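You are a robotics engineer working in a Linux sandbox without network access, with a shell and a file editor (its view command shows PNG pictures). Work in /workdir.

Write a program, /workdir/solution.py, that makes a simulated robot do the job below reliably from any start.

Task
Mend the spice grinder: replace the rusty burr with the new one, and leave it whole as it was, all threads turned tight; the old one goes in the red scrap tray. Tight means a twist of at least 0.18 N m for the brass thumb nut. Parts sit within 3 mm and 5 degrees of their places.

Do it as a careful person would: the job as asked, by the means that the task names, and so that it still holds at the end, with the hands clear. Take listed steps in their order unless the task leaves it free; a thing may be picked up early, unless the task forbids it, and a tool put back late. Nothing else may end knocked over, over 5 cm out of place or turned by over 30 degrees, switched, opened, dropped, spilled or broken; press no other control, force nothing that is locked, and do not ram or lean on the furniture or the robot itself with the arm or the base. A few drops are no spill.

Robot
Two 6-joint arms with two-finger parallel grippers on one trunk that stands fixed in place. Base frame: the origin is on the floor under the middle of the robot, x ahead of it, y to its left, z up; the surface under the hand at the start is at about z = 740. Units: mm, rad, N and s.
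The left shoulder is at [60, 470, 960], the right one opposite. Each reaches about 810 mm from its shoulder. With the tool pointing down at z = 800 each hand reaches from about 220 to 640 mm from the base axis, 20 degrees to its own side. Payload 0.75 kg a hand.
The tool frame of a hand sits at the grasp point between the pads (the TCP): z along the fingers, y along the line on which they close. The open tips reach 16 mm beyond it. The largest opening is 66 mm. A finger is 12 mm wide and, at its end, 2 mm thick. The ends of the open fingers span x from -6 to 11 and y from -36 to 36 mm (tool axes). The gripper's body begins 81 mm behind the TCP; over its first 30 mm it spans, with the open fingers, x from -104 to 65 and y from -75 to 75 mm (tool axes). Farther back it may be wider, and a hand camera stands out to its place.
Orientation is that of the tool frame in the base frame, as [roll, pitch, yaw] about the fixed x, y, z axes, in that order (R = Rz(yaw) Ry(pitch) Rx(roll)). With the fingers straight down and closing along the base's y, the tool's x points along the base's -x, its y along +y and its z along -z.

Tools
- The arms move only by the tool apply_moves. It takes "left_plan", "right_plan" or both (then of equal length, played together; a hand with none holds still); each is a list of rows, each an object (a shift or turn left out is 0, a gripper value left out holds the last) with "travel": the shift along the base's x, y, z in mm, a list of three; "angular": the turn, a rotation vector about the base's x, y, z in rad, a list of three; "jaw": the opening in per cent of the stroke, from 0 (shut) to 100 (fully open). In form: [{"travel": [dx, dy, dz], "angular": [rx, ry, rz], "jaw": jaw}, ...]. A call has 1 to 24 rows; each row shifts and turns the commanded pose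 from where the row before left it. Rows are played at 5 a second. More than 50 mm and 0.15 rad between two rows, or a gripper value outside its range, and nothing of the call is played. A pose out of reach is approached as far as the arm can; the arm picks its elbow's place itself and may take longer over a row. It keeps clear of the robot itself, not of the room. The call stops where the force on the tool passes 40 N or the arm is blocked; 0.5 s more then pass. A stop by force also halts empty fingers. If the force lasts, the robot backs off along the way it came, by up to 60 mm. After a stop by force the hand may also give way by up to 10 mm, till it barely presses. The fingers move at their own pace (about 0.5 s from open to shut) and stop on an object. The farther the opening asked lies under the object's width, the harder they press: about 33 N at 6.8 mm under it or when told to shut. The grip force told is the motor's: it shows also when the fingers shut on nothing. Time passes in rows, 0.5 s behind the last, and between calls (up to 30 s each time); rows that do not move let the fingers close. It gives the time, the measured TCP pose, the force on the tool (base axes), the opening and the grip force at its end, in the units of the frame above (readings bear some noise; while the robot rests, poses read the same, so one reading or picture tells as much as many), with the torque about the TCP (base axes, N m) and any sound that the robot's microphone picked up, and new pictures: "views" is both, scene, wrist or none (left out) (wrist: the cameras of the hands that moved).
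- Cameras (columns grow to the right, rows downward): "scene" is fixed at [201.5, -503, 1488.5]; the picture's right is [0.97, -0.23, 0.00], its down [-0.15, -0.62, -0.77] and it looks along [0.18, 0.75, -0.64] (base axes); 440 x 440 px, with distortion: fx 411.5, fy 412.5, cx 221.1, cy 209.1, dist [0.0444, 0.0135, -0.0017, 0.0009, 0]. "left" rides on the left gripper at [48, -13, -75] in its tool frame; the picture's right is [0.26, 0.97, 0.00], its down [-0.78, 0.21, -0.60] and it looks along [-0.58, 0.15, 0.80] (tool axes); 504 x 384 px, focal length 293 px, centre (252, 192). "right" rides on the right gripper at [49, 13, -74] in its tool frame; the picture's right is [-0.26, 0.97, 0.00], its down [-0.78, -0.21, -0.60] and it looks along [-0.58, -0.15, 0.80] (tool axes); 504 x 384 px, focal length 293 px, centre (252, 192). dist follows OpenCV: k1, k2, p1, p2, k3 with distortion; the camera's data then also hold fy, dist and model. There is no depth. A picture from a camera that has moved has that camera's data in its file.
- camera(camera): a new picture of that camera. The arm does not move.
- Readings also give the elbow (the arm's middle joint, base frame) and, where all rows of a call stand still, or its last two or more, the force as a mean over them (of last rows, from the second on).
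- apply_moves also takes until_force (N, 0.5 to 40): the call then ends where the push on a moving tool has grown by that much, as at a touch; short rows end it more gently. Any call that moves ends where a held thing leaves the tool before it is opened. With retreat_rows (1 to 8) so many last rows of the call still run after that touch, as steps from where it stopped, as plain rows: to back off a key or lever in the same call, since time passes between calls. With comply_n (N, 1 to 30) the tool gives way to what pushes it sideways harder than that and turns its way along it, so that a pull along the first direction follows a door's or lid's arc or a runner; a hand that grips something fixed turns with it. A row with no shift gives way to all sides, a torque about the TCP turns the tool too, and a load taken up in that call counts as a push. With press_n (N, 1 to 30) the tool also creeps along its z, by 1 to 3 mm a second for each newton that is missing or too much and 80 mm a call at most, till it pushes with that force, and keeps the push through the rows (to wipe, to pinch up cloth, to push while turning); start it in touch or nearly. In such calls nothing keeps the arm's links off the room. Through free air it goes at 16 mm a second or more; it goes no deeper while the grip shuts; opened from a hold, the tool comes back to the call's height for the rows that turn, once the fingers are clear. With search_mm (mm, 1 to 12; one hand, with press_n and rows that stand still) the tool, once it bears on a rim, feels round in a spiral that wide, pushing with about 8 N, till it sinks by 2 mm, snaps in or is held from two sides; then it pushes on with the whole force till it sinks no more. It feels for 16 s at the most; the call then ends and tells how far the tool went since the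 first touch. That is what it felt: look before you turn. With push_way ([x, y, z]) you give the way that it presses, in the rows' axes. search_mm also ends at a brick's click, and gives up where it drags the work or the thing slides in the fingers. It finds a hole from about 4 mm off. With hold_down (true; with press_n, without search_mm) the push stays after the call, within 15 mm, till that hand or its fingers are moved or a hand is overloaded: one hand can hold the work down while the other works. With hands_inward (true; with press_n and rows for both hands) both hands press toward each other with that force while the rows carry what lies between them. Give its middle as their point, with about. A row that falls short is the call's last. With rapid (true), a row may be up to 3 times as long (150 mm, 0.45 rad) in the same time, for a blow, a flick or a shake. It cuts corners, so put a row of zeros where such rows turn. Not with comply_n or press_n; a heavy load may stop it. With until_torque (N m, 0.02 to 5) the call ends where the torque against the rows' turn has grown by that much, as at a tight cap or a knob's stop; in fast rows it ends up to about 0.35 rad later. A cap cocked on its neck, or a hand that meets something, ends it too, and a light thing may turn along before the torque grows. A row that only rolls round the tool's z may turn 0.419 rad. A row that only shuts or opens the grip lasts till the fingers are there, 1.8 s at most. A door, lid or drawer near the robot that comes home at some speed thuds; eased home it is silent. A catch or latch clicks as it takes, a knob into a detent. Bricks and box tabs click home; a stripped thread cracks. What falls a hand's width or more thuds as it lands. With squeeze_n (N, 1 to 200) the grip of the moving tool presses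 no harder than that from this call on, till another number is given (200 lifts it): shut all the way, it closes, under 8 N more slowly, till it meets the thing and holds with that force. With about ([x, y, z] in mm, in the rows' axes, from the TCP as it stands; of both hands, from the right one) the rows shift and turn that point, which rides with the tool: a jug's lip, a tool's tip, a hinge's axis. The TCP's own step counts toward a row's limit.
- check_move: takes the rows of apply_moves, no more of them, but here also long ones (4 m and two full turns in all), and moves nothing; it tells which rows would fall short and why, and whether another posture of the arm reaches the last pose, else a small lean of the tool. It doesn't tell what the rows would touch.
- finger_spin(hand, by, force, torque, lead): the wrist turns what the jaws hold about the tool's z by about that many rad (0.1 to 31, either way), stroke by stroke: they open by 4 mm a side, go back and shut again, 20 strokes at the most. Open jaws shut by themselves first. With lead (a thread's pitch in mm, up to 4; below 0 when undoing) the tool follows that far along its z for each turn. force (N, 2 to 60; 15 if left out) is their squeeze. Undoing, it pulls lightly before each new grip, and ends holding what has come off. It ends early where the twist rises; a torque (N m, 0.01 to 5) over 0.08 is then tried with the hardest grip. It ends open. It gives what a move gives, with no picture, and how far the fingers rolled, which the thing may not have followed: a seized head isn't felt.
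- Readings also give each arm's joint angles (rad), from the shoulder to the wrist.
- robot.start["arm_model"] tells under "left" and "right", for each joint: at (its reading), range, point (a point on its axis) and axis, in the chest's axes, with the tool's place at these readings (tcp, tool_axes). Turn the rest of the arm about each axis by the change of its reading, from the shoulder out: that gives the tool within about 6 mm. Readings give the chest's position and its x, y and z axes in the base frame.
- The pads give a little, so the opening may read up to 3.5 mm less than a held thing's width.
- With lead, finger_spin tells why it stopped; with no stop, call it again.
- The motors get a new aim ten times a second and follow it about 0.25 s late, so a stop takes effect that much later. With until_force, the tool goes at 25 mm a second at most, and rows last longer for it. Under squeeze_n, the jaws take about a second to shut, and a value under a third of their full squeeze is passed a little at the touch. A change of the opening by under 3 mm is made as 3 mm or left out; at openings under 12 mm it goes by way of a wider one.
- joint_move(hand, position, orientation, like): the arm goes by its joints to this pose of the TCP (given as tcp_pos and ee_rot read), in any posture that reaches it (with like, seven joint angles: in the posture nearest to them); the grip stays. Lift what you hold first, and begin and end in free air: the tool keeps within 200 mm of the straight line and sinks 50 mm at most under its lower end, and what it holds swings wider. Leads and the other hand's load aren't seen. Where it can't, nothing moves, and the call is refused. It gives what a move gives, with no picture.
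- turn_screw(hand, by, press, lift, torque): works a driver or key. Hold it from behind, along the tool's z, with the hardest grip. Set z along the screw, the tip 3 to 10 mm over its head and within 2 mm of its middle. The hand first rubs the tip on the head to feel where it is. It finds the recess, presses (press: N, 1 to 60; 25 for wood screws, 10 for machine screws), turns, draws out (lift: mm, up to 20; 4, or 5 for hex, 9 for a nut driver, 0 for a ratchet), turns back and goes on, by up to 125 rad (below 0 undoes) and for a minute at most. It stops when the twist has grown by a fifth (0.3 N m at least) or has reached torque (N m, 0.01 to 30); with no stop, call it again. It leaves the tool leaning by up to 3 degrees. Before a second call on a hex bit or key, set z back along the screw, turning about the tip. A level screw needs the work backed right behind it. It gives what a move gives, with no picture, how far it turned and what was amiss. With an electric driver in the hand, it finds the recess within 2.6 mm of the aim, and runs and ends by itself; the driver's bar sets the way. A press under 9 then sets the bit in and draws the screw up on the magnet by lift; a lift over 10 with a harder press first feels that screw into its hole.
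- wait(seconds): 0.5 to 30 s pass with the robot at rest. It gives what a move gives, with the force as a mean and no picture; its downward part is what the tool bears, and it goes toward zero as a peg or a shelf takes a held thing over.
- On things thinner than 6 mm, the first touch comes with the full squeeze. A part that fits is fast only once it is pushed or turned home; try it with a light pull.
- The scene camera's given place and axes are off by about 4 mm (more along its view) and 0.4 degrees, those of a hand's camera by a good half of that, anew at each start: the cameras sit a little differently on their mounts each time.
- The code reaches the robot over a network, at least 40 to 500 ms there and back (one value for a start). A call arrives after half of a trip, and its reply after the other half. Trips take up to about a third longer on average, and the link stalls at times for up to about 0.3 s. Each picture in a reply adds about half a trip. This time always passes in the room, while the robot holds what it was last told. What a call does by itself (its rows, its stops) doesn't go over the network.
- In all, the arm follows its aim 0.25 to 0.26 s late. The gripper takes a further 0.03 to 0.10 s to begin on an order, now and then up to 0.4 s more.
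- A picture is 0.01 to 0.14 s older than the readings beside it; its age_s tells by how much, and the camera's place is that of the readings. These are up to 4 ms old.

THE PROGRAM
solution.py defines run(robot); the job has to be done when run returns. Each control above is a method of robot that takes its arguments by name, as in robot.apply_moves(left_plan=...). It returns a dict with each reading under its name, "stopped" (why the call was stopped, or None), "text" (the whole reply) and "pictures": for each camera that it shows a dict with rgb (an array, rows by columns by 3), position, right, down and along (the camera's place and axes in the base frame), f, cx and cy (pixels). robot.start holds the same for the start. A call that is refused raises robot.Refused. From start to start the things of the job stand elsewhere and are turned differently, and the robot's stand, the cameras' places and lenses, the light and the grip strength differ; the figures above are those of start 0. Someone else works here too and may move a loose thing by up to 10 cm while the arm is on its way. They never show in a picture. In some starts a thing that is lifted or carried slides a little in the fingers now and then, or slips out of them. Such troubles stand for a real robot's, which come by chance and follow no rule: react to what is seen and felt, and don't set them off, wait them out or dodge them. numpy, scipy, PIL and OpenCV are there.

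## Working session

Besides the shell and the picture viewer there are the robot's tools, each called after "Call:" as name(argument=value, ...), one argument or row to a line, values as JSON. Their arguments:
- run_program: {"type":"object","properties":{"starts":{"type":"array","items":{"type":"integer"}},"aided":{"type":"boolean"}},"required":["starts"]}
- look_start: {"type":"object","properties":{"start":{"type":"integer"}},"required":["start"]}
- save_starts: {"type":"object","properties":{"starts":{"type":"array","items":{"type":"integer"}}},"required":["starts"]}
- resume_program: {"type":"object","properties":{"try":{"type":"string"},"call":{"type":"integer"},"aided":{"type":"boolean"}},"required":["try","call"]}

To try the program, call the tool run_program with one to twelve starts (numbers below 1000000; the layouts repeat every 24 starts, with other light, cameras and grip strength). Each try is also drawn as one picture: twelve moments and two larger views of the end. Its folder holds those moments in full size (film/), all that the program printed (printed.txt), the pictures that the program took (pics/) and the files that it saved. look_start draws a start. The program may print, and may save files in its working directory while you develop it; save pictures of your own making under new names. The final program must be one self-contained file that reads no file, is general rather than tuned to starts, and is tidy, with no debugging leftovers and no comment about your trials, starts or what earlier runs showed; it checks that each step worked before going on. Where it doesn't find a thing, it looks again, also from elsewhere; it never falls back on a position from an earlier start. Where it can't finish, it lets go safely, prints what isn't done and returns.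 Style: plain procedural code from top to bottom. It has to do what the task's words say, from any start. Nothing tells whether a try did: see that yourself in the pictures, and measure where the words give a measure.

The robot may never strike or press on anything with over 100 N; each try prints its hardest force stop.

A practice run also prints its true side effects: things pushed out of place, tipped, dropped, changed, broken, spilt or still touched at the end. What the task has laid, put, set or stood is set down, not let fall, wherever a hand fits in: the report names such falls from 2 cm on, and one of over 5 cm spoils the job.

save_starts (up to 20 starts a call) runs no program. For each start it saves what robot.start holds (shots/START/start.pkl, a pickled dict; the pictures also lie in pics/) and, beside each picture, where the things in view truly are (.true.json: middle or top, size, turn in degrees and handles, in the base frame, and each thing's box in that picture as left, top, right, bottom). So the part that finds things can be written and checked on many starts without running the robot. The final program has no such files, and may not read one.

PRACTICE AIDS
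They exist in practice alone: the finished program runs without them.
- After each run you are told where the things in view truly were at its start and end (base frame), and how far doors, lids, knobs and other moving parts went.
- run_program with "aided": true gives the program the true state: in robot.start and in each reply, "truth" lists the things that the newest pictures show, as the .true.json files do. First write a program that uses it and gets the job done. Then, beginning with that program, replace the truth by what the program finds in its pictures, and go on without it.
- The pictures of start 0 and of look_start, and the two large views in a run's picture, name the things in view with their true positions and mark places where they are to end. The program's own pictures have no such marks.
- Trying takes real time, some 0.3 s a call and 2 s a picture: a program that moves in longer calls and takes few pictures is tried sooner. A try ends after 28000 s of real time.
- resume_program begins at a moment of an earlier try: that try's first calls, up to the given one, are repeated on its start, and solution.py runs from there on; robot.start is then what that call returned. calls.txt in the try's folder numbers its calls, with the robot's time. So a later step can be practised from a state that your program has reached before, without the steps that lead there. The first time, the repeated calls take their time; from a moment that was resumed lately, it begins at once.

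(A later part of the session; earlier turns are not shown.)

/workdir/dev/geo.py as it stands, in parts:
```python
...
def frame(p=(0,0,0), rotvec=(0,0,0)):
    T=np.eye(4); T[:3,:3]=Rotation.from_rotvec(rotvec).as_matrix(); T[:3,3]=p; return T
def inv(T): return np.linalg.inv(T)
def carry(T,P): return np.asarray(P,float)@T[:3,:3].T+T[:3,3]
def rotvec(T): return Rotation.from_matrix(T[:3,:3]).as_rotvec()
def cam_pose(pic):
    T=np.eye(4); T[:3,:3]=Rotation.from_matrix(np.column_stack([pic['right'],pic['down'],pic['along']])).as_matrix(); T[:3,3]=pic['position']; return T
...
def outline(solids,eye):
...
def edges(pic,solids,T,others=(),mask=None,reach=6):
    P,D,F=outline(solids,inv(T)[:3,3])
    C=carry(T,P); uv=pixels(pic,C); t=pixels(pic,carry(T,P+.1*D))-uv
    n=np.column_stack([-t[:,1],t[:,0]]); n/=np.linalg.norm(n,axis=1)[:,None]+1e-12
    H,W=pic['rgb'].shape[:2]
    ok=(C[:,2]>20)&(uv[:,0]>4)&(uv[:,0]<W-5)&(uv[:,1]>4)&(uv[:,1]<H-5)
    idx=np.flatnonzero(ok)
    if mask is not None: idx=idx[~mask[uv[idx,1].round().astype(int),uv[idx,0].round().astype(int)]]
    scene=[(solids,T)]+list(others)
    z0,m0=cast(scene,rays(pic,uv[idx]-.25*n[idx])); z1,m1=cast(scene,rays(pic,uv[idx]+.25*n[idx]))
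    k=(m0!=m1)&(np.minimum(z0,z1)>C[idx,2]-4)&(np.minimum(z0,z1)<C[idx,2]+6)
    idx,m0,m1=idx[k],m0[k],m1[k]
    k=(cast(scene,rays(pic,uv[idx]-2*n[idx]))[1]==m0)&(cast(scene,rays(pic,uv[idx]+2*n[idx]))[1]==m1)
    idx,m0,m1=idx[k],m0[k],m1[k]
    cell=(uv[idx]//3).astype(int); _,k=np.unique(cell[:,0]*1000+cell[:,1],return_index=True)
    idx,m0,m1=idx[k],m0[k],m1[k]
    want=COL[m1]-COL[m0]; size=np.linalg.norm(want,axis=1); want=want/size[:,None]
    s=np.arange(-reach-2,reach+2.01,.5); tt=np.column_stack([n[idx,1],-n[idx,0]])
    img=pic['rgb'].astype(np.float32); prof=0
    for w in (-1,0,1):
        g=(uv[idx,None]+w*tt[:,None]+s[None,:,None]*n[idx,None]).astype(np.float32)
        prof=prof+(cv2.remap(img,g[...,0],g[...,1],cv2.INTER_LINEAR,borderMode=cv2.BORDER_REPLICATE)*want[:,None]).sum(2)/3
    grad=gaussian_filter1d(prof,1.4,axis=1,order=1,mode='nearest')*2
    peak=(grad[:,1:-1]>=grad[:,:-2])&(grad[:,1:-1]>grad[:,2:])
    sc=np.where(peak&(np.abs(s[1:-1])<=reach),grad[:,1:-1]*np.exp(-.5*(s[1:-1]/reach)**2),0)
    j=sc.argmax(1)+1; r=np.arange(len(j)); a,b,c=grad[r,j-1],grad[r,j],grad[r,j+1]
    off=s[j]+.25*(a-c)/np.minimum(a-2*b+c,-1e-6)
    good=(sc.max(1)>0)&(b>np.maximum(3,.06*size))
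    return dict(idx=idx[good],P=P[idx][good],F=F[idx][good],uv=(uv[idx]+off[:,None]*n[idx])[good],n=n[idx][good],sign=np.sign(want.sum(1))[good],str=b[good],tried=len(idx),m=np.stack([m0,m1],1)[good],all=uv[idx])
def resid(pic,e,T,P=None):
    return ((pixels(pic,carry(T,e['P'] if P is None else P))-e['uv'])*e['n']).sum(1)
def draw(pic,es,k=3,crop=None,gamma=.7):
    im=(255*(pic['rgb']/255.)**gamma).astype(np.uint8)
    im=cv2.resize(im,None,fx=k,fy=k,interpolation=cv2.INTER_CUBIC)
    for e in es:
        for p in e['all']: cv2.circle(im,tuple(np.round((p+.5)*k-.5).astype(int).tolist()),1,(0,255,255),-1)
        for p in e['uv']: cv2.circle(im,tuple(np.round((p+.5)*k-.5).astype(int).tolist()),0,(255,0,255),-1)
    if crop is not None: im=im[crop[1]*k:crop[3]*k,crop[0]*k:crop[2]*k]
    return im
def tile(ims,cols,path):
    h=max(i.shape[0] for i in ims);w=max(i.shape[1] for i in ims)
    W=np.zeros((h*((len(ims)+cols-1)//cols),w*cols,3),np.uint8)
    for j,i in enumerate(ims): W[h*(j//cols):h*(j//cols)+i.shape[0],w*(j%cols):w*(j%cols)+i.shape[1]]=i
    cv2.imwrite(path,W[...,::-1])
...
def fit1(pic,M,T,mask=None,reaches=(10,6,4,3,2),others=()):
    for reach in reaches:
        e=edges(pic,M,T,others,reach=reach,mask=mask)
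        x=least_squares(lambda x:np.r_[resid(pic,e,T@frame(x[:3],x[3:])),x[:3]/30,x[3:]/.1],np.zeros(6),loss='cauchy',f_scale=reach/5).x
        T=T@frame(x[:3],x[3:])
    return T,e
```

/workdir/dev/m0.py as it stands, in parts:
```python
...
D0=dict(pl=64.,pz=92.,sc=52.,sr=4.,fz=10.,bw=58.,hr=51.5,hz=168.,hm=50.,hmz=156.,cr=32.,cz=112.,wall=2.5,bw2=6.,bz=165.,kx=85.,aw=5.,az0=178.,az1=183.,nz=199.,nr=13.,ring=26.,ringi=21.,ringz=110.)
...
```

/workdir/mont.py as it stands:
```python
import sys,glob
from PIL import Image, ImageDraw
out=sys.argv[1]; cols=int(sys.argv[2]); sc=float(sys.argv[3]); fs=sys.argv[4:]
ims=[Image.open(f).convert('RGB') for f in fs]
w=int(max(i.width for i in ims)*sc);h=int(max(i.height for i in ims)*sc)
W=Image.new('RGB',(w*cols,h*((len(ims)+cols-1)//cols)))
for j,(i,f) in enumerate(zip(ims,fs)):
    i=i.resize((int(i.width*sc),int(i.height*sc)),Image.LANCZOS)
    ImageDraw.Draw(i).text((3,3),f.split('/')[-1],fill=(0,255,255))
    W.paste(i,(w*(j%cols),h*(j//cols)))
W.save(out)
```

View /workdir/pics/m.png

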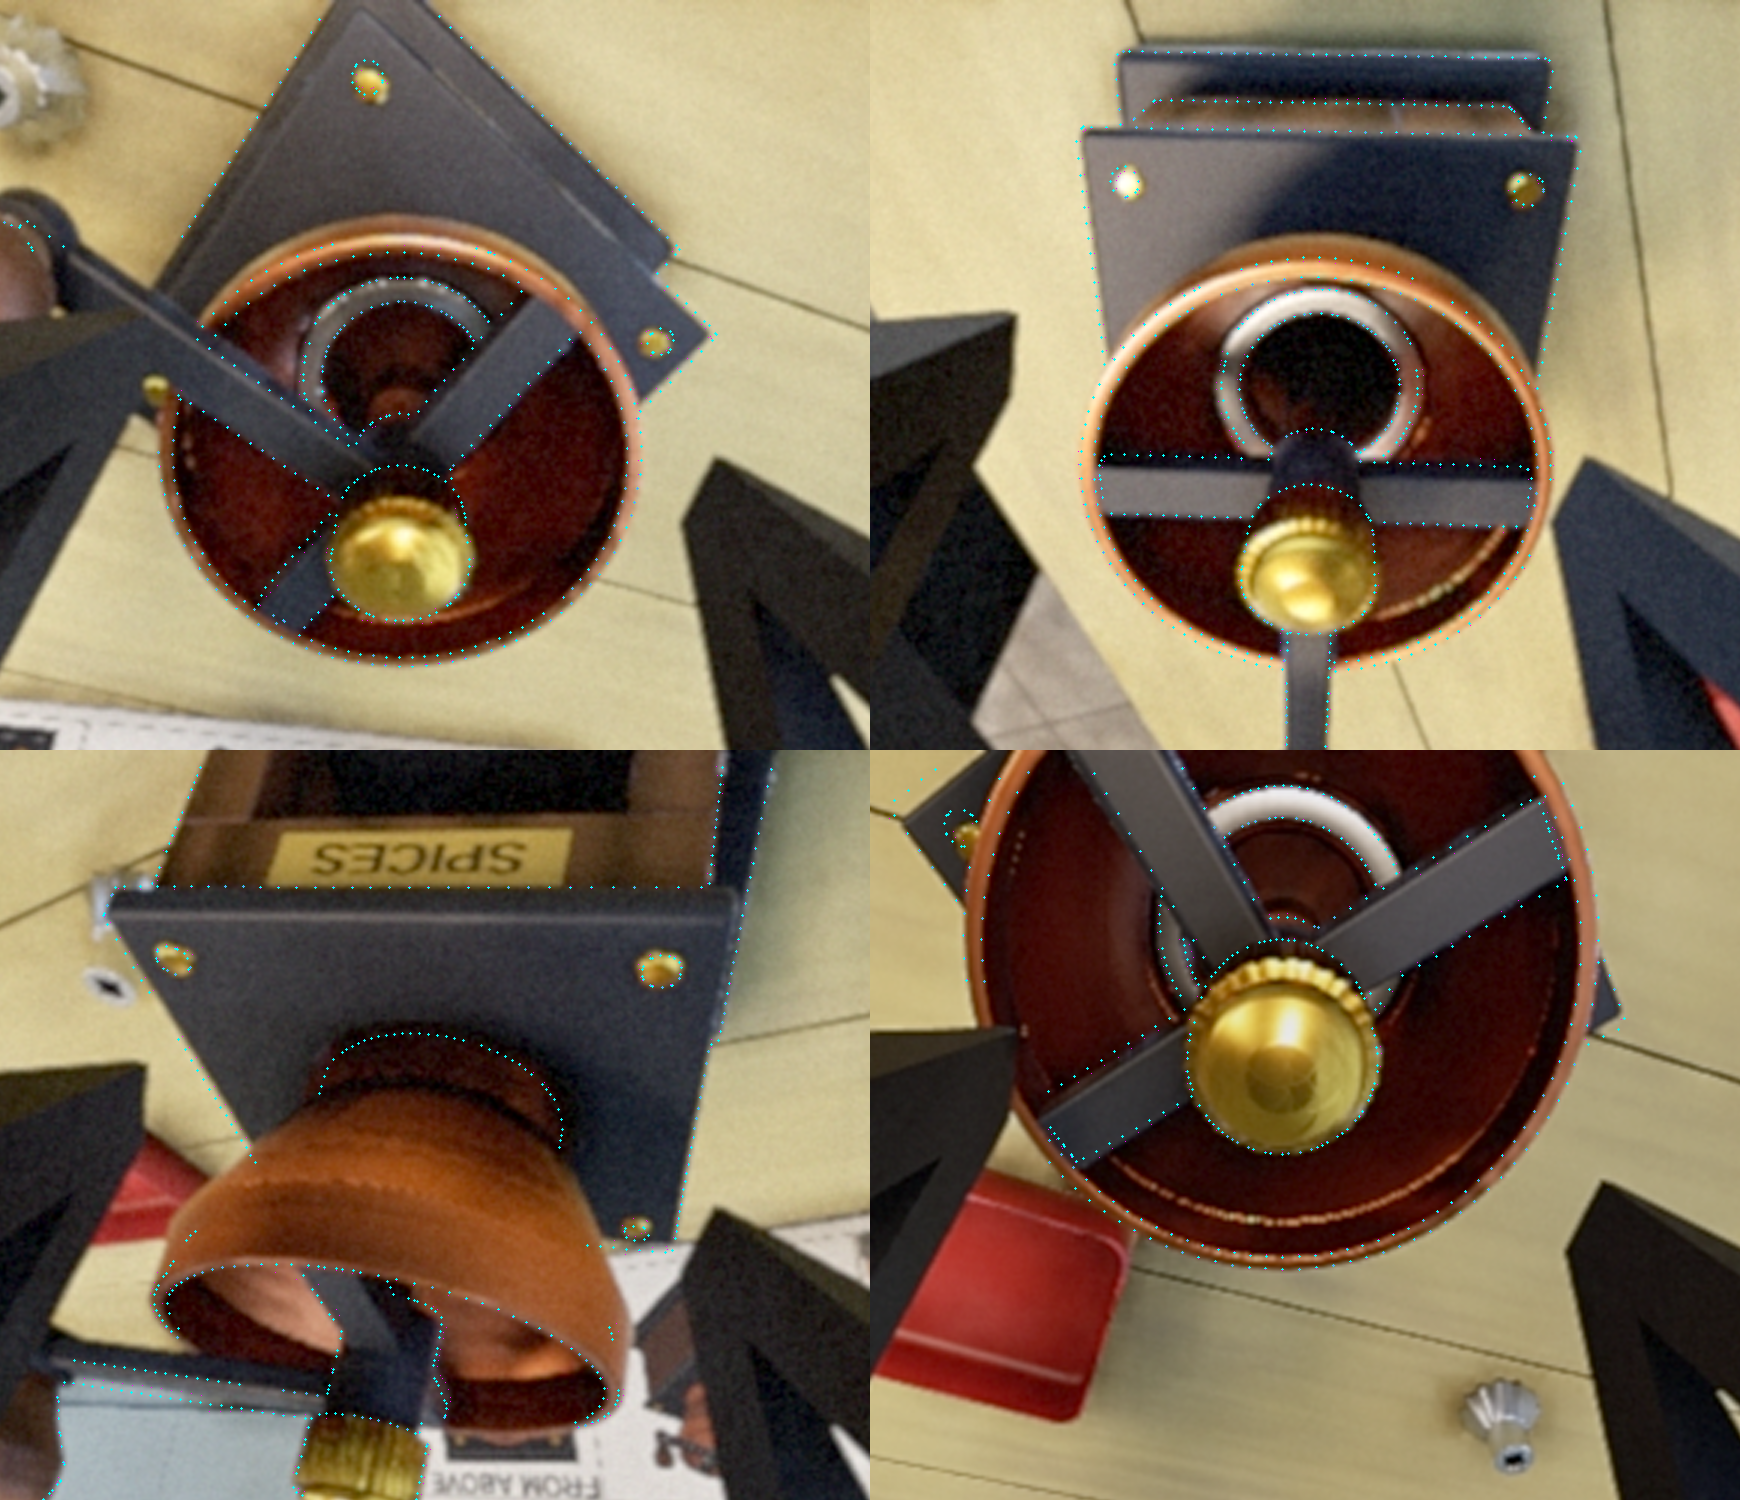

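```bash
cd /workdir/dev; sed -i 's/(np.minimum(z0,z1)>C\[idx,2\]-4)&(np.minimum(z0,z1)<C\[idx,2\]+6)/(np.minimum(z0,z1)>C[idx,2]-7)\&(np.minimum(z0,z1)<C[idx,2]+6)/' geo.py
cat >> geo.py <<'E'
def fitdims(V,model,d,keys,its=4,reaches=(4,3),sig=2.):
    d=dict(d); D0=dict(d)
    for it in range(its):
        H=np.eye(len(keys)+1)/sig**2; g=np.r_[[(d[k]-D0[k])/sig**2 for k in keys],0]; tot=[]
        for v in V:
            mod=v.get('model',model); M=mod(d)
            v['T'],e=fit1(v['pic'],M,v['T'],v['mask'],reaches); v['e']=e; T=v['T']; eye=inv(T)[:3,3]
            r0=resid(v['pic'],e,T,outline(M,eye)[0][e['idx']]); tot+=list(r0)
            Jp=np.array([(resid(v['pic'],e,T@frame(x[:3],x[3:]))-resid(v['pic'],e,T))/1e-4 for x in np.eye(6)*1e-4]).T
            Jd=np.array([(resid(v['pic'],e,T,outline(mod({**d,k:d[k]+.01}),eye)[0][e['idx']])-r0)/.01 for k in keys]+[e['sign']]).T
            w=1/np.sqrt(1+(r0/.7)**2); Jp*=w[:,None]; Jd*=w[:,None]; r0=r0*w
            Jd-=Jp@np.linalg.lstsq(Jp,Jd,rcond=None)[0]
            H+=Jd.T@Jd; g+=Jd.T@r0
        dx=-np.linalg.solve(H,g)
        for k,x in zip(keys,dx): d[k]+=1.5*x
    print({k:round(float(x),1) for k,x in d.items()},'bias',dx[-1],np.median(np.abs(tot)))
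    return d
E
cat > t3.py <<'E'
from m0 import *
import pickle
np.set_printoptions(precision=2,suppress=True,linewidth=150)
V,d=pickle.load(open('V.pkl','rb'))
d.update(pl=60,sc=50,fz=12,bw=55,cr=32,cz=112)
for i in range(3): d=fitdims(V,model,d,[k for k in d],its=3,reaches=(5,4))
for v in V:
    if v['run']=='s': continue
    true=v['G']@inv(v['T']); read=cam_pose(v['pic']); tool=frame(v['r']['left_tcp_pos'],Rotation.from_euler('xyz',v['r']['left_ee_rot']).as_rotvec())
    tt=true@inv(read)@tool
    print(v['run'],tt[:3,3]-tool[:3,3],np.degrees(rotvec(true@inv(read))),len(v['e']['P']),np.median(abs(resid(v['pic'],v['e'],v['T']))).round(2))
pickle.dump((V,d),open('V2.pkl','wb'))
tile([draw(v['pic'],[v['e']],3,(110,0,400,250)) for v in [V[i] for i in (4,10,12,19)]],2,'../pics/m.png')
E
time python3 t3.py
```

```text
{'pl': 61.4, 'pz': 91.1, 'sc': 50.4, 'sr': 3.4, 'fz': 14.3, 'bw': 57.4, 'hr': 52.7, 'hz': 167.7, 'hm': 49.1, 'hmz': 153.5, 'cr': 30.3, 'cz': 108.3, 'wall': 2.9, 'bw2': 5.8, 'bz': 168.9, 'kx': 85.3, 'aw': 5.8, 'az0': 178.7, 'az1': 179.4, 'nz': 199.6, 'nr': 13.4, 'ring': 28.2, 'ringi': 22.6, 'ringz': 110.8} bias -0.07821132379611688 0.38220822243805974
{'pl': 61.5, 'pz': 91.1, 'sc': 50.4, 'sr': 3.4, 'fz': 14.4, 'bw': 57.4, 'hr': 52.9, 'hz': 167.8, 'hm': 48.4, 'hmz': 150.9, 'cr': 28.5, 'cz': 105.5, 'wall': 2.9, 'bw2': 5.6, 'bz': 169.5, 'kx': 85.0, 'aw': 6.1, 'az0': 178.6, 'az1': 179.1, 'nz': 199.6, 'nr': 13.5, 'ring': 28.2, 'ringi': 22.6, 'ringz': 110.9} bias -0.08560797739471623 0.3740838821693806
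{'pl': 61.5, 'pz': 91.1, 'sc': 50.5, 'sr': 3.4, 'fz': 14.6, 'bw': 57.5, 'hr': 52.9, 'hz': 167.9, 'hm': 47.4, 'hmz': 147.2, 'cr': 29.0, 'cz': 107.2, 'wall': 2.9, 'bw2': 5.5, 'bz': 170.1, 'kx': 84.9, 'aw': 6.2, 'az0': 178.7, 'az1': 179.0, 'nz': 199.6, 'nr': 13.5, 'ring': 27.9, 'ringi': 22.6, 'ringz': 111.2} bias -0.08271973091503763 0.38033953939329807
005_start10 [-0.46  0.99  7.73] [0.43 0.41 3.75] 257 0.46
005_start10 [-2.15 -0.37  3.22] [0.5  0.26 4.  ] 474 0.49
005_start10 [-2.13  2.91  3.27] [ 0.71 -1.3   3.44] 404 0.37
005_start10 [-0.59 -0.29  2.51] [ 2.11 -0.14  2.76] 449 0.41
005_start10 [ 1.19 -0.12  3.4 ] [0.21 1.04 3.77] 422 0.42
005_start10 [-0.03 -0.2   2.55] [0.84 0.54 3.38] 420 0.36
005_start10 [0.85 0.68 2.48] [ 0.53 -0.46  4.14] 511 0.5
005_start10 [0.67 1.55 3.13] [1.19 0.43 3.64] 541 0.6
005_start10 [0.86 2.36 3.09] [0.33 0.1  4.01] 585 0.56
005_start10 [0.15 1.07 1.34] [-0.96 -0.85  3.38] 473 0.43
005_start10 [-0.22  3.54  2.78] [0.62 1.72 3.16] 446 0.7
005_start10 [-0.82  2.38  2.59] [-0.94  1.87  2.63] 415 0.52
005_start10 [-2.56  1.19  3.58] [-0.85  2.18  2.45] 397 0.54
005_start10 [-2.12  1.48  2.32] [-1.66  0.54  2.94] 323 0.54
005_start10 [-0.68  0.94  1.8 ] [ 1.25 -0.84  3.85] 419 0.43
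005_start10 [1.23 1.08 4.3 ] [0.5  0.3  3.76] 482 0.59
004_start0 [3.86 1.46 2.92] [-0.62  3.06  1.59] 291 0.53
004_start0 [3.22 1.22 1.27] [-0.75  2.77  2.05] 408 0.39
004_start0 [3.35 1.68 0.99] [-0.72  2.65  2.34] 407 0.37
004_start0 [4.14 4.08 0.39] [-0.83  2.69  2.23] 311 0.32
004_start0 [2.93 6.55 0.36] [-1.    2.44  2.2 ] 293 0.25
004_start0 [3.25 2.41 1.19] [-1.09  2.22  1.89] 406 0.37
004_start0 [0.71 0.25 1.42] [-0.49  2.95  3.16] 318 0.33
004_start0 [ 3.07  6.75 -1.79] [-1.27  1.98  3.85] 240 0.7
real	0m58.579s
user	1m15.517s
sys	0m0.151s
```

View /workdir/pics/m.png

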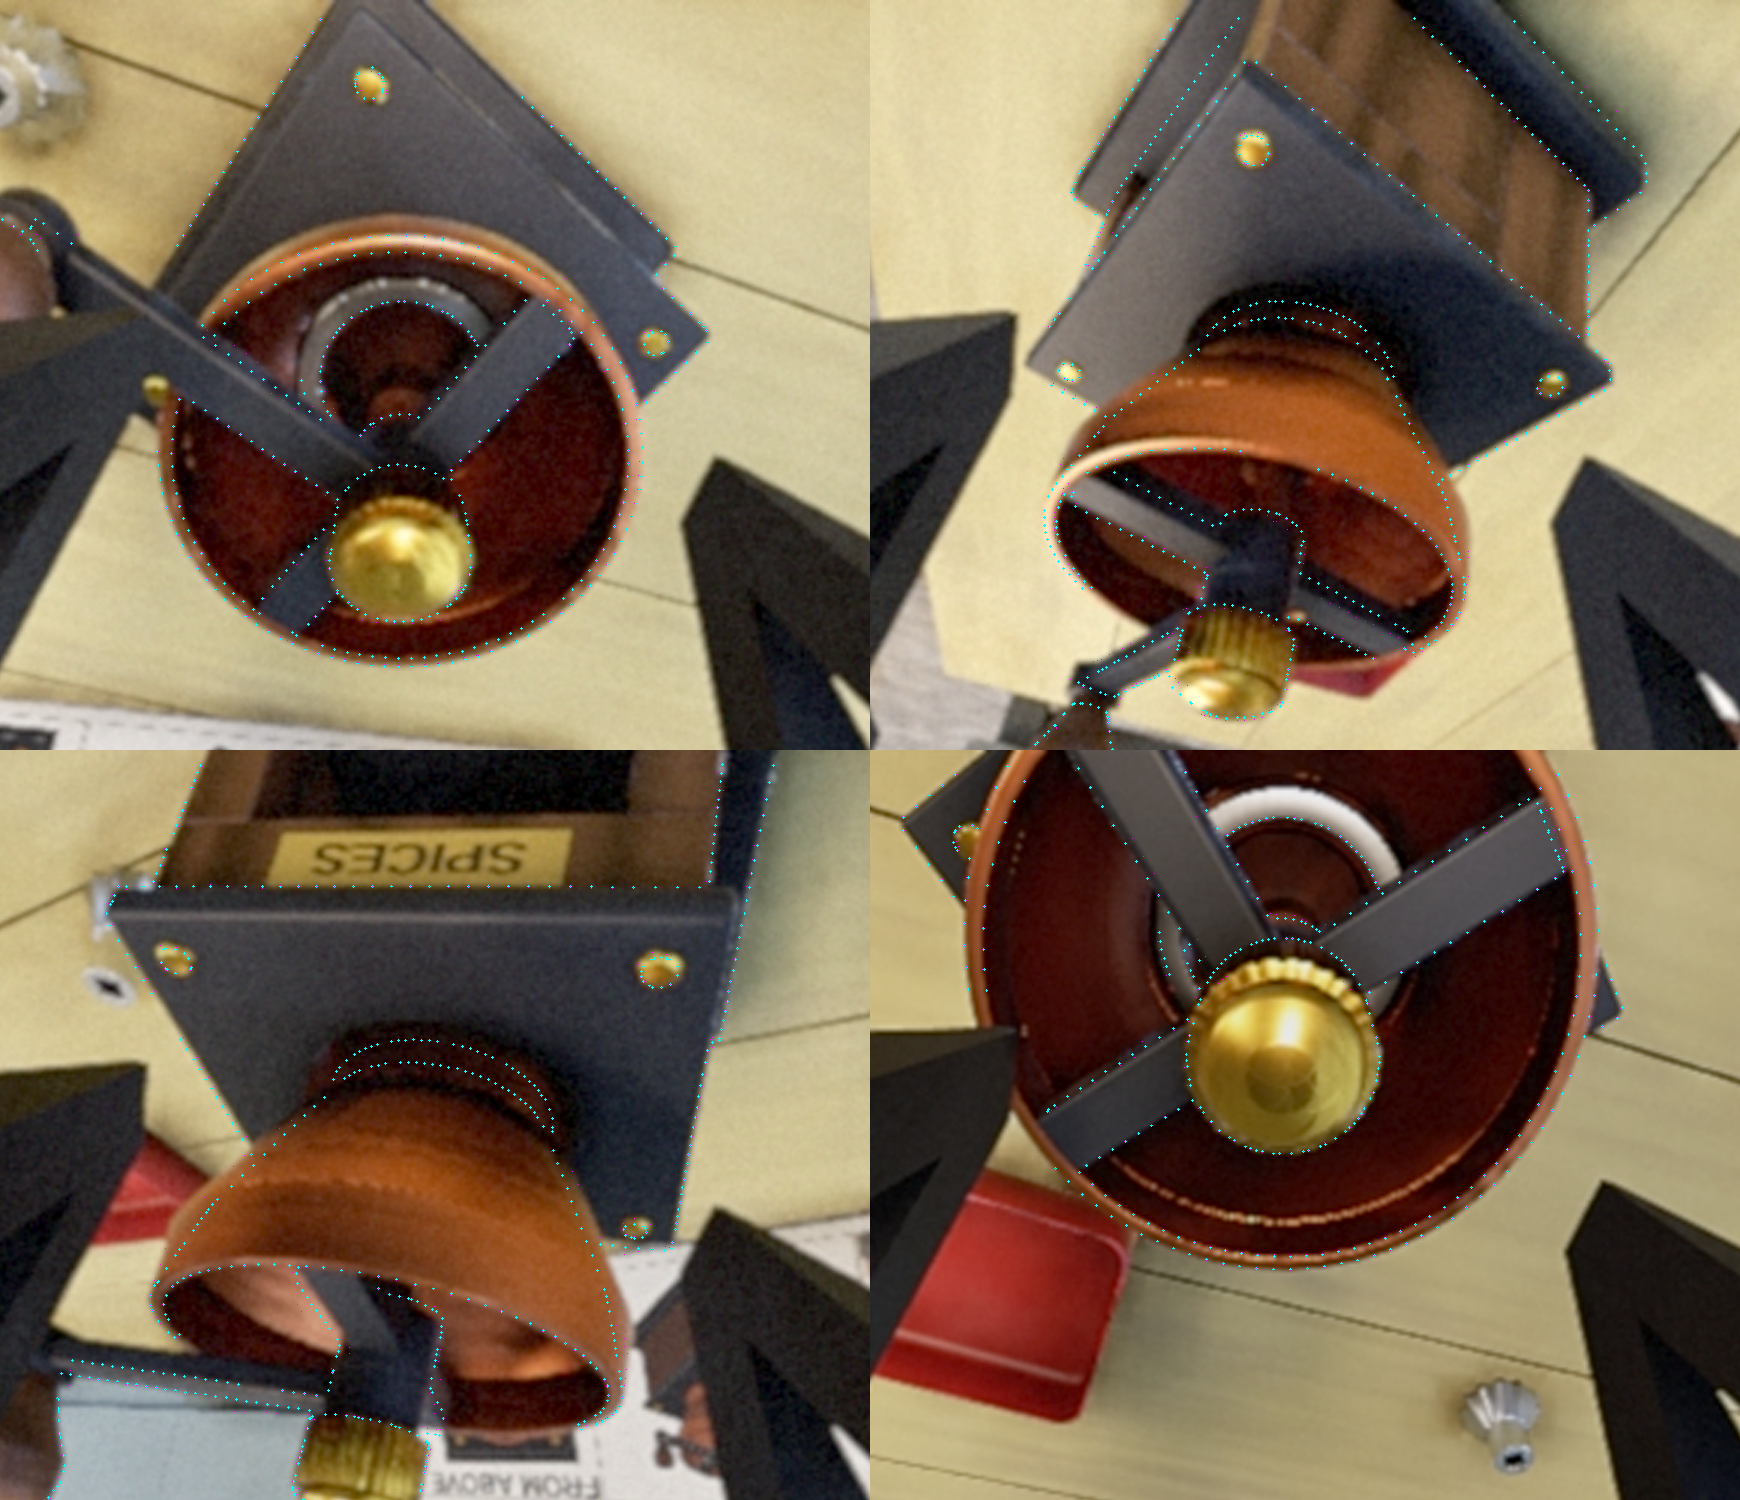

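```bash
cd /workdir/dev; cat > kin.py <<'E'
from geo import *
J6=[0,1,3,4,5,6]
def arm_of(start,h):
    m=start['arm_model'][h]; C=np.eye(4); C[:3,:3]=np.array(start['chest axes']).T; C[:3,3]=start['chest position']
    T=np.eye(4); T[:3,:3]=Rotation.from_matrix(np.array(m['tool_axes']).T).as_matrix(); T[:3,3]=m['tcp']
    ax=np.array(m['axis'])[J6]@C[:3,:3].T
    return dict(at=np.array(m['at'])[J6],point=carry(C,np.array(m['point'])[J6]),axis=ax/np.linalg.norm(ax,axis=1)[:,None],tool=C@T,range=np.array(m['range'])[J6])
def fk(a,q):
    T=np.eye(4); A=[];P=[]
    R=Rotation.from_rotvec(a['axis']*(q-a['at'])[:,None]).as_matrix()
    for j in range(6):
        A.append(T[:3,:3]@a['axis'][j]); P.append(carry(T,a['point'][j]))
        S=np.eye(4); S[:3,:3]=R[j]; S[:3,3]=a['point'][j]-R[j]@a['point'][j]; T=T@S
    T=T@a['tool']; A=np.array(A)
    return T,np.vstack([np.cross(A,T[:3,3]-np.array(P)).T,A.T])
def gap(A,B): return np.r_[B[:3,3]-A[:3,3],Rotation.from_matrix(B[:3,:3]@A[:3,:3].T).as_rotvec()]
def ik(a,T,q):
    for _ in range(30):
        F,J=fk(a,q); e=gap(F,T); dq=np.linalg.solve(J,e); q=q+dq*min(1,.3/abs(dq).max())
        if abs(dq).max()<1e-6: break
    return q
def tool_of(r,h): return frame(r[h+'_tcp_pos'],Rotation.from_euler('xyz',r[h+'_ee_rot']).as_rotvec())
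def q_of(r,h): return np.array(r[h+'_joint angles'])[J6]
E
cat > t4.py <<'E'
from kin import *
import pickle
np.set_printoptions(precision=1,suppress=True,linewidth=150)
L=pickle.load(open('../runs/005_start10/log.pkl','rb')); a=arm_of(L[0],'left'); qp=q_of(L[0],'left')
for r in L[2:-2]:
    q=q_of(r,'left'); T=np.eye(4); T[:3,3],T[:3,:3]=r['cmd']; qc=ik(a,T,q)
    print(gap(fk(a,q)[0],tool_of(r,'left'))[:3],'lag',(qc-q)*1000,'moved',(q-qp)*1000); qp=q
E
python3 t4.py | awk 'NR<=1 || (NR>=5 && NR<=32 && NR%2==0) || NR>46'
```

```text
[ 0.1 -0.1 -0.1] lag [  9.1   8.4  -4.8 -11.9  -1.1   0.9] moved [  66.  207.  213.   14. -441. -710.]
[ 0.1 -0.1 -0.3] lag [  3.1  10.4 -15.9 -11.9   2.9   1.9] moved [ 0.  0.  0.  0.  4. -3.]
[ 0.2 -0.1  0.5] lag [  0.2   9.6 -23.2 -11.9   3.1   2. ] moved [-1.  4. -1.  0.  2. -2.]
[0.3 0.2 0.5] lag [  1.3  10.8 -24.6 -11.9   4.3   3.1] moved [-1.  2. -1.  0.  0. -2.]
[ 0.6  0.3 -0. ] lag [  7.2   4.6 -14.2 -11.9   3.1   9. ] moved [ 0.  0.  0.  0. -1.  0.]
[ 0.2  0.3 -0.2] lag [ 13.1  -1.6  -5.9 -11.9   2.9  12.9] moved [0. 0. 0. 0. 0. 2.]
[ 0.2  0.2 -0.3] lag [ 12.1  -7.6  -2.8 -11.9   0.9  11.9] moved [6. 0. 5. 0. 0. 5.]
[0.1 0.4 0.1] lag [ 13.1 -10.6  -3.8 -11.9   0.8  12.9] moved [ 4. -3.  5.  0. -2.  1.]
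[-0.1  0.3  0.1] lag [  8.6 -11.7  -3.1 -11.9   1.2   8.4] moved [ 0. -5.  8.  0. -3.  0.]
[ 0.3 -0.2  0.2] lag [  4.  -10.7  -3.5 -11.9   0.6   3.8] moved [ 0. -3.  5.  0. -2.  0.]
[-0.2  0.  -0.2] lag [  1.4  -9.6  -5.  -11.9   2.1   2.2] moved [ 0. -5.  9.  0. -4.  0.]
[-0.1  0.  -0.1] lag [  6.   -1.7 -15.5 -11.9   2.6   6.8] moved [0. 0. 0. 0. 2. 0.]
[0.4 0.1 0.3] lag [ 10.6   6.3 -21.1 -11.9   1.2  11.4] moved [ 0.  0. -5.  0.  2.  0.]
[-0.  0. -0.] lag [ 13.1   9.4 -20.8 -11.9   2.8  12.9] moved [ 0.  3. -6.  0.  1.  0.]
[-0.2 -0.2  0.3] lag [ 12.6  11.4 -24.6 -11.9   3.6  11.3] moved [ 0.  4. -4.  0.  2.  2.]
[ 0.3 -0.1 -0.1] lag [  4.9 -15.8 -12.2 -14.1  -2.6   0.7] moved [-257.  -26.   -5.    2.   68. -253.]
[ 0.3 -0.2 -0.1] lag [ 13.   11.1 -33.2 -19.5   9.2   5.4] moved [  14.  546. -726.  -28.  510.    7.]
[-0.   0.2 -0.3] lag [  1.1 -17.6 -10.2  -1.6   9.2  12.6] moved [-103.   -7.   40.  222.  -88.  726.]
[-0.1 -0.2  0.3] lag [  6.4 -11.8  -4.   -6.4   4.1  10.6] moved [ 162. -413.  625. -201. -506.  117.]
[-0.1 -0.3  0.1] lag [ -6.4  11.5 -28.3  13.3   9.4   5.8] moved [-106.  136. -223.  150.  124.  583.]
[ 0.3  0.4 -0.3] lag [ 12.2 -23.8   8.7 -19.  -16.1   2.5] moved [   49.   -18.    45.  -272.    68. -2197.]
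[-0.3 -0.5 -0.1] lag [  7.2 -27.1  20.6  -6.  -32.7   5.4] moved [-250. -223.  365.  284. -319. -297.]
[-0.1 -0.1  0. ] lag [ 11.2 -11.2   2.7 -10.7 -33.1   1.5] moved [  98.  185. -311. -159.  200. -553.]
[-0.  -0.2 -0. ] lag [  9.8 -22.7   3.8 -21.5 -23.9  17.2] moved [ 288.   -2.  -30. -335.   82.  275.]
[ 0.3 -0.5  0.6] lag [  6.6 -23.5  14.9  -3.1 -31.1   7. ] moved [-608. -239.  556.  796. -427.  -89.]
[ 0.2 -0.1  0.5] lag [ 16.8  -4.3  -1.8 -38.6 -12.5  43.6] moved [ 372. -340.  368. -321. -417. 1248.]
[0.3 0.3 0.2] lag [  7.   15.8  -5.7 -49.6 -23.6  57.9] moved [ -19.   40.  180.  244. -379. -265.]
[-0.1  0.2 -0. ] lag [  7.3  16.4 -27.5  -4.9  12.6  19.8] moved [ 431.   89. -304. -794.  518. 1574.]
```

```bash
cd /workdir/dev; cat > ctl.py <<'E'
from kin import *
from types import SimpleNamespace as NS
import pickle
np.set_printoptions(precision=1,suppress=True,linewidth=170)
PLAY=np.array([6,11,10.5,8,1.5,5.5])*1e-3
LOG=[]
def hands(robot):
    return [NS(robot=robot,name=h,now=robot.start,kin=arm_of(pickle.loads(pickle.dumps(robot.start)),h),slack=np.zeros(6),fix=np.eye(4)) for h in ('left','right')]
def note(h,r,kind=''):
    h.now=r; r['hand']=h.name; LOG.append(r)
    if r['stopped']: print('   STOP',r['stopped'])
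    return r
def rows(d,step=30):
    n=int(max(1,np.ceil(np.linalg.norm(d[:3])/step),np.ceil(np.linalg.norm(d[3:])/0.12)))
    return [{'travel':list(d[:3]/n),'angular':list(d[3:]/n)} for _ in range(n)]
def play(h,plan,**kw):
    for i in range(0,len(plan),24): r=note(h,h.robot.apply_moves(**{h.name+'_plan':plan[i:i+24]},**kw))
    return r
def go(h,T,tries=1,step=30,tol=.6,verbose=False,**kw):
    for it in range(tries):
        q=q_of(h.now,h.name); F=tool_of(h.now,h.name); e=gap(F,T)
        if verbose: print('     ',it,e[:3],np.degrees(e[3:]),h.slack*1000)
        if it and np.linalg.norm(e[:3])<tol and np.linalg.norm(e[3:])<.006: break
        q1=ik(h.kin,T@inv(F)@fk(h.kin,q)[0],q); dq=q1-q
        s1=np.where(abs(dq)>np.array([.8,.8,.8,2,1,3])*1e-3,h.slack+.8*(PLAY*np.sign(dq)-h.slack),h.slack)
        big=np.linalg.norm(e[:3])>20 or np.linalg.norm(e[3:])>.1
        d=e if big else e+fk(h.kin,q)[1]@(s1-h.slack)
        play(h,rows(d,step),**kw)
        moved=q_of(h.now,h.name)-q
        h.slack=np.where(abs(moved)>.0025,PLAY*np.sign(moved)*(.6 if big else 1),np.clip((h.slack if big else s1)+dq-moved,-PLAY,PLAY))
        if h.now['stopped']: break
def jaw(h,j,**kw): return play(h,[{'jaw':j}]*2,**kw)
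def look(h):
    return note(h,h.robot.camera(camera=h.name))['pictures'][h.name]
def down(p,yaw,pitch=0):
    T=frame(p); T[:3,:3]=(Rotation.from_euler('z',yaw,degrees=True)*Rotation.from_euler('y',180-pitch,degrees=True)).as_matrix(); return T
E
cat > build.sh <<'E'
#!/bin/bash
cd /workdir/dev; cat "$@" | grep -v -E '^from (geo|kin|ctl|m0|m1) import' > ../solution.py
E
chmod +x build.sh
cat > x1.py <<'E'
def run(robot):
    L,R=hands(robot); LOG.append(robot.start)
    go(R,down([380,-480,1000],0),2); R.now=R.now
    L.now=R.now
    go(L,down([380,480,1000],0),2)
    for h,y in ((L,480),(R,-480)):
        h.now=LOG[-1]
        go(h,down([380,y,900],0,-10),2)
        for j in (100,75,50,30,0):
            jaw(h,j); p=look(h); print(h.name,j,h.now[h.name+'_width'])
        jaw(h,100)
    L.now=LOG[-1]
    rng=np.random.default_rng(0)
    P=np.array([420,200,1020.]); go(L,down([380,400,1020],0))
    for k in range(6):
        P=P+rng.normal(0,[2,5,30][k%3],3)*[1,1,.2]
        print(k); go(L,down(P,-30),8,verbose=True)
    pickle.dump(LOG,open('log.pkl','wb'))
E
./build.sh geo.py kin.py ctl.py x1.py
```

```text
(no output)
```

Call:
run_program(
  starts=[10],
  aided=true,
)

```text
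start 10: the program crashed; ended at 12 s after 8 calls; force stops 0; side effects: none; picture: runs/006_start10/film.png
truly, at the start (base frame, mm): spice grinder base middle [418.0, 193.0, 838.0], turned -111.0 degrees; new burr middle [399.0, 55.0, 758.0], turned -125.0 degrees; copper hopper middle [418.0, 193.0, 876.0], turned -111.0 degrees; grinder crank middle [402.0, 152.0, 933.0], turned -111.0 degrees; brass thumb nut middle [418.0, 193.0, 934.0], turned -111.0 degrees; rusty burr middle [418.0, 193.0, 858.0], turned -111.0 degrees; scrap top [520.0, -120.0, 744.0], turned -90.0 degrees; red scrap tray middle [520.0, -120.0, 755.0], turned -90.0 degrees
truly, at the end (base frame, mm): spice grinder base middle [418.0, 193.0, 838.0], turned -111.0 degrees; copper hopper middle [418.0, 193.0, 876.0], turned -111.0 degrees; grinder crank middle [402.0, 152.0, 933.0], turned -111.0 degrees; brass thumb nut middle [418.0, 193.0, 934.0], turned -111.0 degrees
Traceback (most recent call last):
  File "solution.py", line 237, in run
    jaw(h,j); p=look(h); print(h.name,j,h.now[h.name+'_width'])
                                        ~~~~~^^^^^^^^^^^^^^^^^
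KeyError: 'left_width'
```

```bash
cd /workdir/dev; sed -i "s/    h.now=r; r\['hand'\]=h.name; LOG.append(r)/    r={**h.now,**r}; h.now=r; r['hand']=h.name; LOG.append(r)/" ctl.py; ./build.sh geo.py kin.py ctl.py x1.py
```

```text
(no output)
```

Call:
run_program(
  starts=[10],
  aided=true,
)

```text
start 10: the program ran to its end; ended at 71 s after 78 calls; force stops 0; side effects: none; picture: runs/007_start10/film.png
truly, at the start (base frame, mm): spice grinder base middle [418.0, 193.0, 838.0], turned -111.0 degrees; new burr middle [399.0, 55.0, 758.0], turned -125.0 degrees; copper hopper middle [418.0, 193.0, 876.0], turned -111.0 degrees; grinder crank middle [402.0, 152.0, 933.0], turned -111.0 degrees; brass thumb nut middle [418.0, 193.0, 934.0], turned -111.0 degrees; rusty burr middle [418.0, 193.0, 858.0], turned -111.0 degrees; scrap top [520.0, -120.0, 744.0], turned -90.0 degrees; red scrap tray middle [520.0, -120.0, 755.0], turned -90.0 degrees
truly, at the end (base frame, mm): spice grinder base middle [418.0, 193.0, 838.0], turned -111.0 degrees; new burr middle [399.0, 55.0, 758.0], turned -125.0 degrees; copper hopper middle [418.0, 193.0, 876.0], turned -111.0 degrees; grinder crank middle [402.0, 152.0, 933.0], turned -111.0 degrees; brass thumb nut middle [418.0, 193.0, 934.0], turned -111.0 degrees; rusty burr middle [418.0, 193.0, 858.0], turned -111.0 degrees; leaflet middle [766.0, 173.0, 873.0], turned -80.0 degrees; red scrap tray middle [520.0, -120.0, 755.0], turned -90.0 degrees
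 -5.5]
2
      0 [37.9 27.7 -4.6] [-0.4  0.6 -0.1] [ 6.   8.3 -8.7 -8.   0.3  5.5]
      1 [ 1.1  0.3 -2.9] [ 0.2  0.5 -0.1] [-3.6  6.6 -6.3  4.8  0.9 -3.3]
      2 [-0.3  2.6 -0.1] [ 0.2 -0.1  0.5] [ -6.   11.  -10.5   8.    1.5  -5.5]
      3 [-1.8 -0.5  1. ] [-0.5  0.1  0. ] [ -6.  -11.   10.5  -8.   -1.5   5.5]
      4 [0.1 1.3 1.9] [ 0.1 -0.4 -0.1] [ -6.  -11.   10.5   8.   -1.5   4.9]
      5 [-0.8 -1.   0.4] [-0.3  0.1 -0.2] [ -4.  -11.   10.5  -8.   -1.5   2.9]
      6 [ 0.8  0.8 -0.4] [ 0.4 -0.   0.2] [ -3.6 -11.   10.5   8.   -1.5  -5.5]
      7 [-0.7 -1.8 -2.5] [-0.3  0.4 -0.3] [ -3.1  11.  -10.5  -8.    1.5   5.5]
3
      0 [-1.3 -0.3  0.7] [ 0.3 -0.   0.2] [ 3.  11.  10.5  8.  -1.5 -5.5]
      1 [ 0.1 -0.7  1. ] [-0.2 -0.2  0.2] [ 6.  -8.8  9.6 -8.   1.5  5.5]
      2 [-1.  1.  1.] [-0.2  0.3 -0.4] [  6.  -10.9   7.8  -8.   -1.5   5.5]
      3 [3.  0.7 1. ] [ 0.1 -0.8  0.2] [ -5.2 -11.   10.5   8.    1.5  -5.5]
      4 [-2.6 -1.9 -0.6] [-0.2  0.5  0.2] [ -6.   -9.8 -10.5  -8.   -1.5  -5.5]
      5 [1.3 1.1 0.2] [ 0.3  0.1 -0.4] [  6.  -11.   10.5   8.   -1.5   5.5]
      6 [-0.1 -1.9 -2.3] [-0.1  0.   0.1] [ -6.   11.  -10.5  -8.    1.5  -5.5]
      7 [-0.   0.3 -0.5] [-0.1  0.2  0.1] [ 6.  11.   8.7 -5.4 -1.5  5.5]
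4
      0 [-11.7  -0.8  -1.7] [-0.1  0.2  0.1] [ 6.  11.   8.7 -5.4 -1.5  5.5]
      1 [0.5 1.7 2.5] [ 0.  -0.6  0.1] [  6.  -11.   10.5   8.   -1.5   5.5]
      2 [-0.7 -1.8  0.6] [-0.2  0.4 -0.3] [ -2.8 -11.   10.5  -8.   -1.5   5.5]
      3 [ 1.1 -0.4 -1. ] [ 0.3 -0.2 -0.2] [  6.   11.  -10.5   8.    1.5  -5.5]
      4 [-1.  -2.3 -1.1] [-0.3  0.2  0.3] [  6.   11.  -10.5  -8.   -1.2  -5.5]
      5 [ 1.1  2.5 -0.8] [ 0.3 -0.2 -0.2] [  6.   11.  -10.5   8.   -1.5   5.5]
      6 [ 2.1 -2.9  6.1] [-0.8 -0.7  0. ] [-6.  -7.8 10.5 -8.  -1.5 -5.5]
      7 [0.9 0.7 1.8] [ 0.3 -0.4 -0. ] [ -3.3 -11.  -10.5   8.    1.5  -4.9]
5
      0 [-24.2 -16.9  -3.9] [-0.1  0.4  0.2] [  5.5 -11.  -10.5  -8.    1.5  -5.5]
      1 [-3.   2.  -4.4] [-0.1  0.8  0.4] [ 3.6 -6.6  6.3 -4.8 -0.9  3.3]
      2 [ 0.9 -0.8 -1.1] [ 0.7 -0.1 -0.2] [ -6.  -11.   10.5   8.   -1.5   3.9]
      3 [ 0.7 -1.5 -2.9] [-0.4  0.3  0.2] [  6.   11.  -10.5  -8.    1.5   5.2]
      4 [0.4 1.6 0.8] [ 0.5 -0.1  0. ] [-4.6 11.   5.4  8.  -1.5  5.5]
      5 [-1.1 -2.   1.5] [-0.5  0.1 -0.1] [ -2.3  10.6 -10.5  -8.    1.5   4.3]
      6 [ 1.   0.1 -0.1] [ 0.1 -0.4 -0.2] [  5.7  -8.1 -10.5   8.    1.5   1.2]
      7 [-0.7 -1.2  0.8] [-0.3  0.1 -0.2] [ 6.  -8.6 10.5 -8.  -1.5 -0.3]
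```

```bash
cd /workdir/dev; cat > x2.py <<'E'
def settle(h,T,comp,gain,nrow,n=6):
    out=[]
    for it in range(n):
        q=q_of(h.now,h.name); F=tool_of(h.now,h.name); e=gap(F,T); J=fk(h.kin,q)[1]; dq=np.linalg.solve(J,e)
        s1=np.where(abs(dq)>np.array([1,1,1,2,1,3])*1e-3,h.slack+comp*(PLAY*np.sign(dq)-h.slack),h.slack)
        d=gain*e+J@(s1-h.slack)
        play(h,[{'travel':list(d[:3]/nrow),'angular':list(d[3:]/nrow)}]*nrow)
        moved=q_of(h.now,h.name)-q; h.now['dcmd']=np.linalg.solve(J,d); h.now['moved']=moved
        h.slack=np.clip(s1+gain*dq-moved,-PLAY,PLAY)
        e=gap(tool_of(h.now,h.name),T); out.append([np.linalg.norm(e[:2]),abs(e[2]),np.degrees(np.linalg.norm(e[3:]))])
    return out
def run(robot):
    L,R=hands(robot); LOG.append(robot.start)
    go(R,down([380,-480,1000],0),1); L.now=R.now
    rng=np.random.default_rng(0)
    P0=np.array([420,200,1020.]); go(L,down(P0,-30))
    for comp,gain,nrow in ((0,1,1),(0,1,3),(0,.7,1),(.3,1,3),(.3,.7,3),(.5,.7,3)):
        o=[]
        for k in range(8):
            P=P0+rng.normal(0,[3,25][k%2],3)*[1,1,.4]
            if k%2: go(L,down(P,-30),step=10)
            else: go(L,down(P0,-30),step=10)
            o.append(settle(L,down(P,-30),comp,gain,nrow))
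        print(comp,gain,nrow,np.sqrt(np.mean(np.array(o)**2,0)).T.round(1).tolist())
    pickle.dump(LOG,open('log.pkl','wb'))
E
./build.sh geo.py kin.py ctl.py x2.py; cd ..; head -10 runs/007_start10/printed.txt; python3 mont.py pics/m.png 3 1 $(ls runs/007_start10/pics/*left.png | sed -n '2p;4p;6p') $(ls runs/007_start10/pics/*right.png | sed -n '2p;4p;6p')
```

```text
left 100 66.0
left 75 50.0
left 50 33.0
left 30 20.0
left 0 0.0
right 100 66.0
right 75 50.0
right 50 33.0
right 30 20.0
right 0 0.0
```

Call:
run_program(
  starts=[10,3],
  aided=true,
)

```text
start 10: the program ran to its end; ended at 385 s after 338 calls; force stops 0; side effects: none; picture: runs/008_start10/film.png
truly, at the start (base frame, mm): spice grinder base middle [418.0, 193.0, 838.0], turned -111.0 degrees; new burr middle [399.0, 55.0, 758.0], turned -125.0 degrees; copper hopper middle [418.0, 193.0, 876.0], turned -111.0 degrees; grinder crank middle [402.0, 152.0, 933.0], turned -111.0 degrees; brass thumb nut middle [418.0, 193.0, 934.0], turned -111.0 degrees; rusty burr middle [418.0, 193.0, 858.0], turned -111.0 degrees; scrap top [520.0, -120.0, 744.0], turned -90.0 degrees; red scrap tray middle [520.0, -120.0, 755.0], turned -90.0 degrees
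truly, at the end (base frame, mm): spice grinder base middle [418.0, 193.0, 838.0], turned -111.0 degrees; new burr middle [399.0, 55.0, 758.0], turned -125.0 degrees; copper hopper middle [418.0, 193.0, 876.0], turned -111.0 degrees; grinder crank middle [402.0, 152.0, 933.0], turned -111.0 degrees; brass thumb nut middle [418.0, 193.0, 934.0], turned -111.0 degrees; rusty burr middle [418.0, 193.0, 858.0], turned -111.0 degrees; scrap top [520.0, -120.0, 744.0], turned -90.0 degrees; leaflet middle [766.0, 173.0, 873.0], turned -80.0 degrees; red scrap tray middle [520.0, -120.0, 755.0], turned -90.0 degrees
0 1 1 [[2.1, 1.2, 1.9, 1.2, 1.0, 1.3], [1.7, 1.0, 1.0, 0.9, 1.2, 1.6], [0.4, 0.2, 0.5, 0.3, 0.2, 0.3]]
0 1 3 [[2.1, 1.4, 1.4, 1.0, 1.5, 1.2], [2.2, 0.8, 1.4, 2.3, 1.9, 1.1], [0.4, 0.3, 0.4, 0.3, 0.5, 0.3]]
0 0.7 1 [[2.6, 1.7, 1.6, 0.9, 1.1, 1.7], [1.7, 0.9, 0.7, 0.8, 0.7, 1.0], [0.5, 0.3, 0.3, 0.2, 0.2, 0.4]]
0.3 1 3 [[1.3, 1.5, 1.8, 1.9, 1.0, 1.4], [1.4, 0.8, 0.8, 1.1, 1.8, 1.8], [0.3, 0.4, 0.3, 0.3, 0.2, 0.4]]
0.3 0.7 3 [[1.5, 1.5, 0.8, 0.9, 1.1, 0.8], [1.1, 1.5, 0.9, 0.7, 0.8, 1.0], [0.2, 0.3, 0.2, 0.2, 0.2, 0.3]]
0.5 0.7 3 [[1.8, 1.5, 1.0, 1.4, 1.2, 1.3], [1.5, 1.2, 0.9, 1.0, 1.1, 1.3], [0.4, 0.3, 0.3, 0.4, 0.3, 0.3]]

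start 3: the program ran to its end; ended at 377 s after 338 calls; force stops 0; side effects: none; picture: runs/008_start3/film.png
truly, at the start (base frame, mm): spice grinder base middle [445.0, 246.0, 838.0], turned -122.0 degrees; new burr middle [630.0, 54.0, 758.0], turned -82.0 degrees; copper hopper middle [445.0, 246.0, 876.0], turned -122.0 degrees; grinder crank middle [422.0, 209.0, 933.0], turned -122.0 degrees; brass thumb nut middle [445.0, 246.0, 934.0], turned -122.0 degrees; rusty burr middle [445.0, 246.0, 858.0], turned -122.0 degrees
truly, at the end (base frame, mm): spice grinder base middle [445.0, 246.0, 838.0], turned -122.0 degrees; new burr middle [630.0, 54.0, 758.0], turned -82.0 degrees; copper hopper middle [445.0, 246.0, 876.0], turned -122.0 degrees; grinder crank middle [422.0, 209.0, 933.0], turned -122.0 degrees; brass thumb nut middle [445.0, 246.0, 934.0], turned -122.0 degrees; rusty burr middle [445.0, 246.0, 858.0], turned -122.0 degrees; red scrap tray middle [570.0, -70.0, 755.0], turned -90.0 degrees
0 1 1 [[1.8, 1.7, 1.6, 1.1, 1.2, 1.4], [1.9, 1.6, 1.8, 1.7, 1.1, 0.7], [0.5, 0.3, 0.5, 0.5, 0.3, 0.4]]
0 1 3 [[1.8, 1.9, 1.8, 1.2, 1.4, 1.7], [1.7, 1.1, 1.0, 1.2, 2.1, 2.1], [0.4, 0.3, 0.3, 0.3, 0.5, 0.5]]
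0 0.7 1 [[3.1, 1.9, 1.3, 1.1, 1.6, 1.3], [1.5, 1.0, 1.2, 1.1, 1.0, 1.8], [0.4, 0.3, 0.3, 0.2, 0.3, 0.3]]
0.3 1 3 [[2.1, 1.7, 1.3, 1.2, 0.9, 1.5], [1.2, 1.0, 1.9, 1.7, 1.1, 0.9], [0.4, 0.3, 0.3, 0.5, 0.3, 0.3]]
0.3 0.7 3 [[2.4, 1.4, 1.9, 1.2, 0.8, 1.0], [1.6, 1.6, 1.0, 1.1, 1.2, 1.1], [0.4, 0.3, 0.4, 0.3, 0.3, 0.3]]
0.5 0.7 3 [[2.4, 1.7, 1.3, 1.1, 1.3, 0.8], [2.2, 2.0, 1.1, 1.1, 1.3, 1.3], [0.5, 0.5, 0.3, 0.2, 0.3, 0.3]]
```

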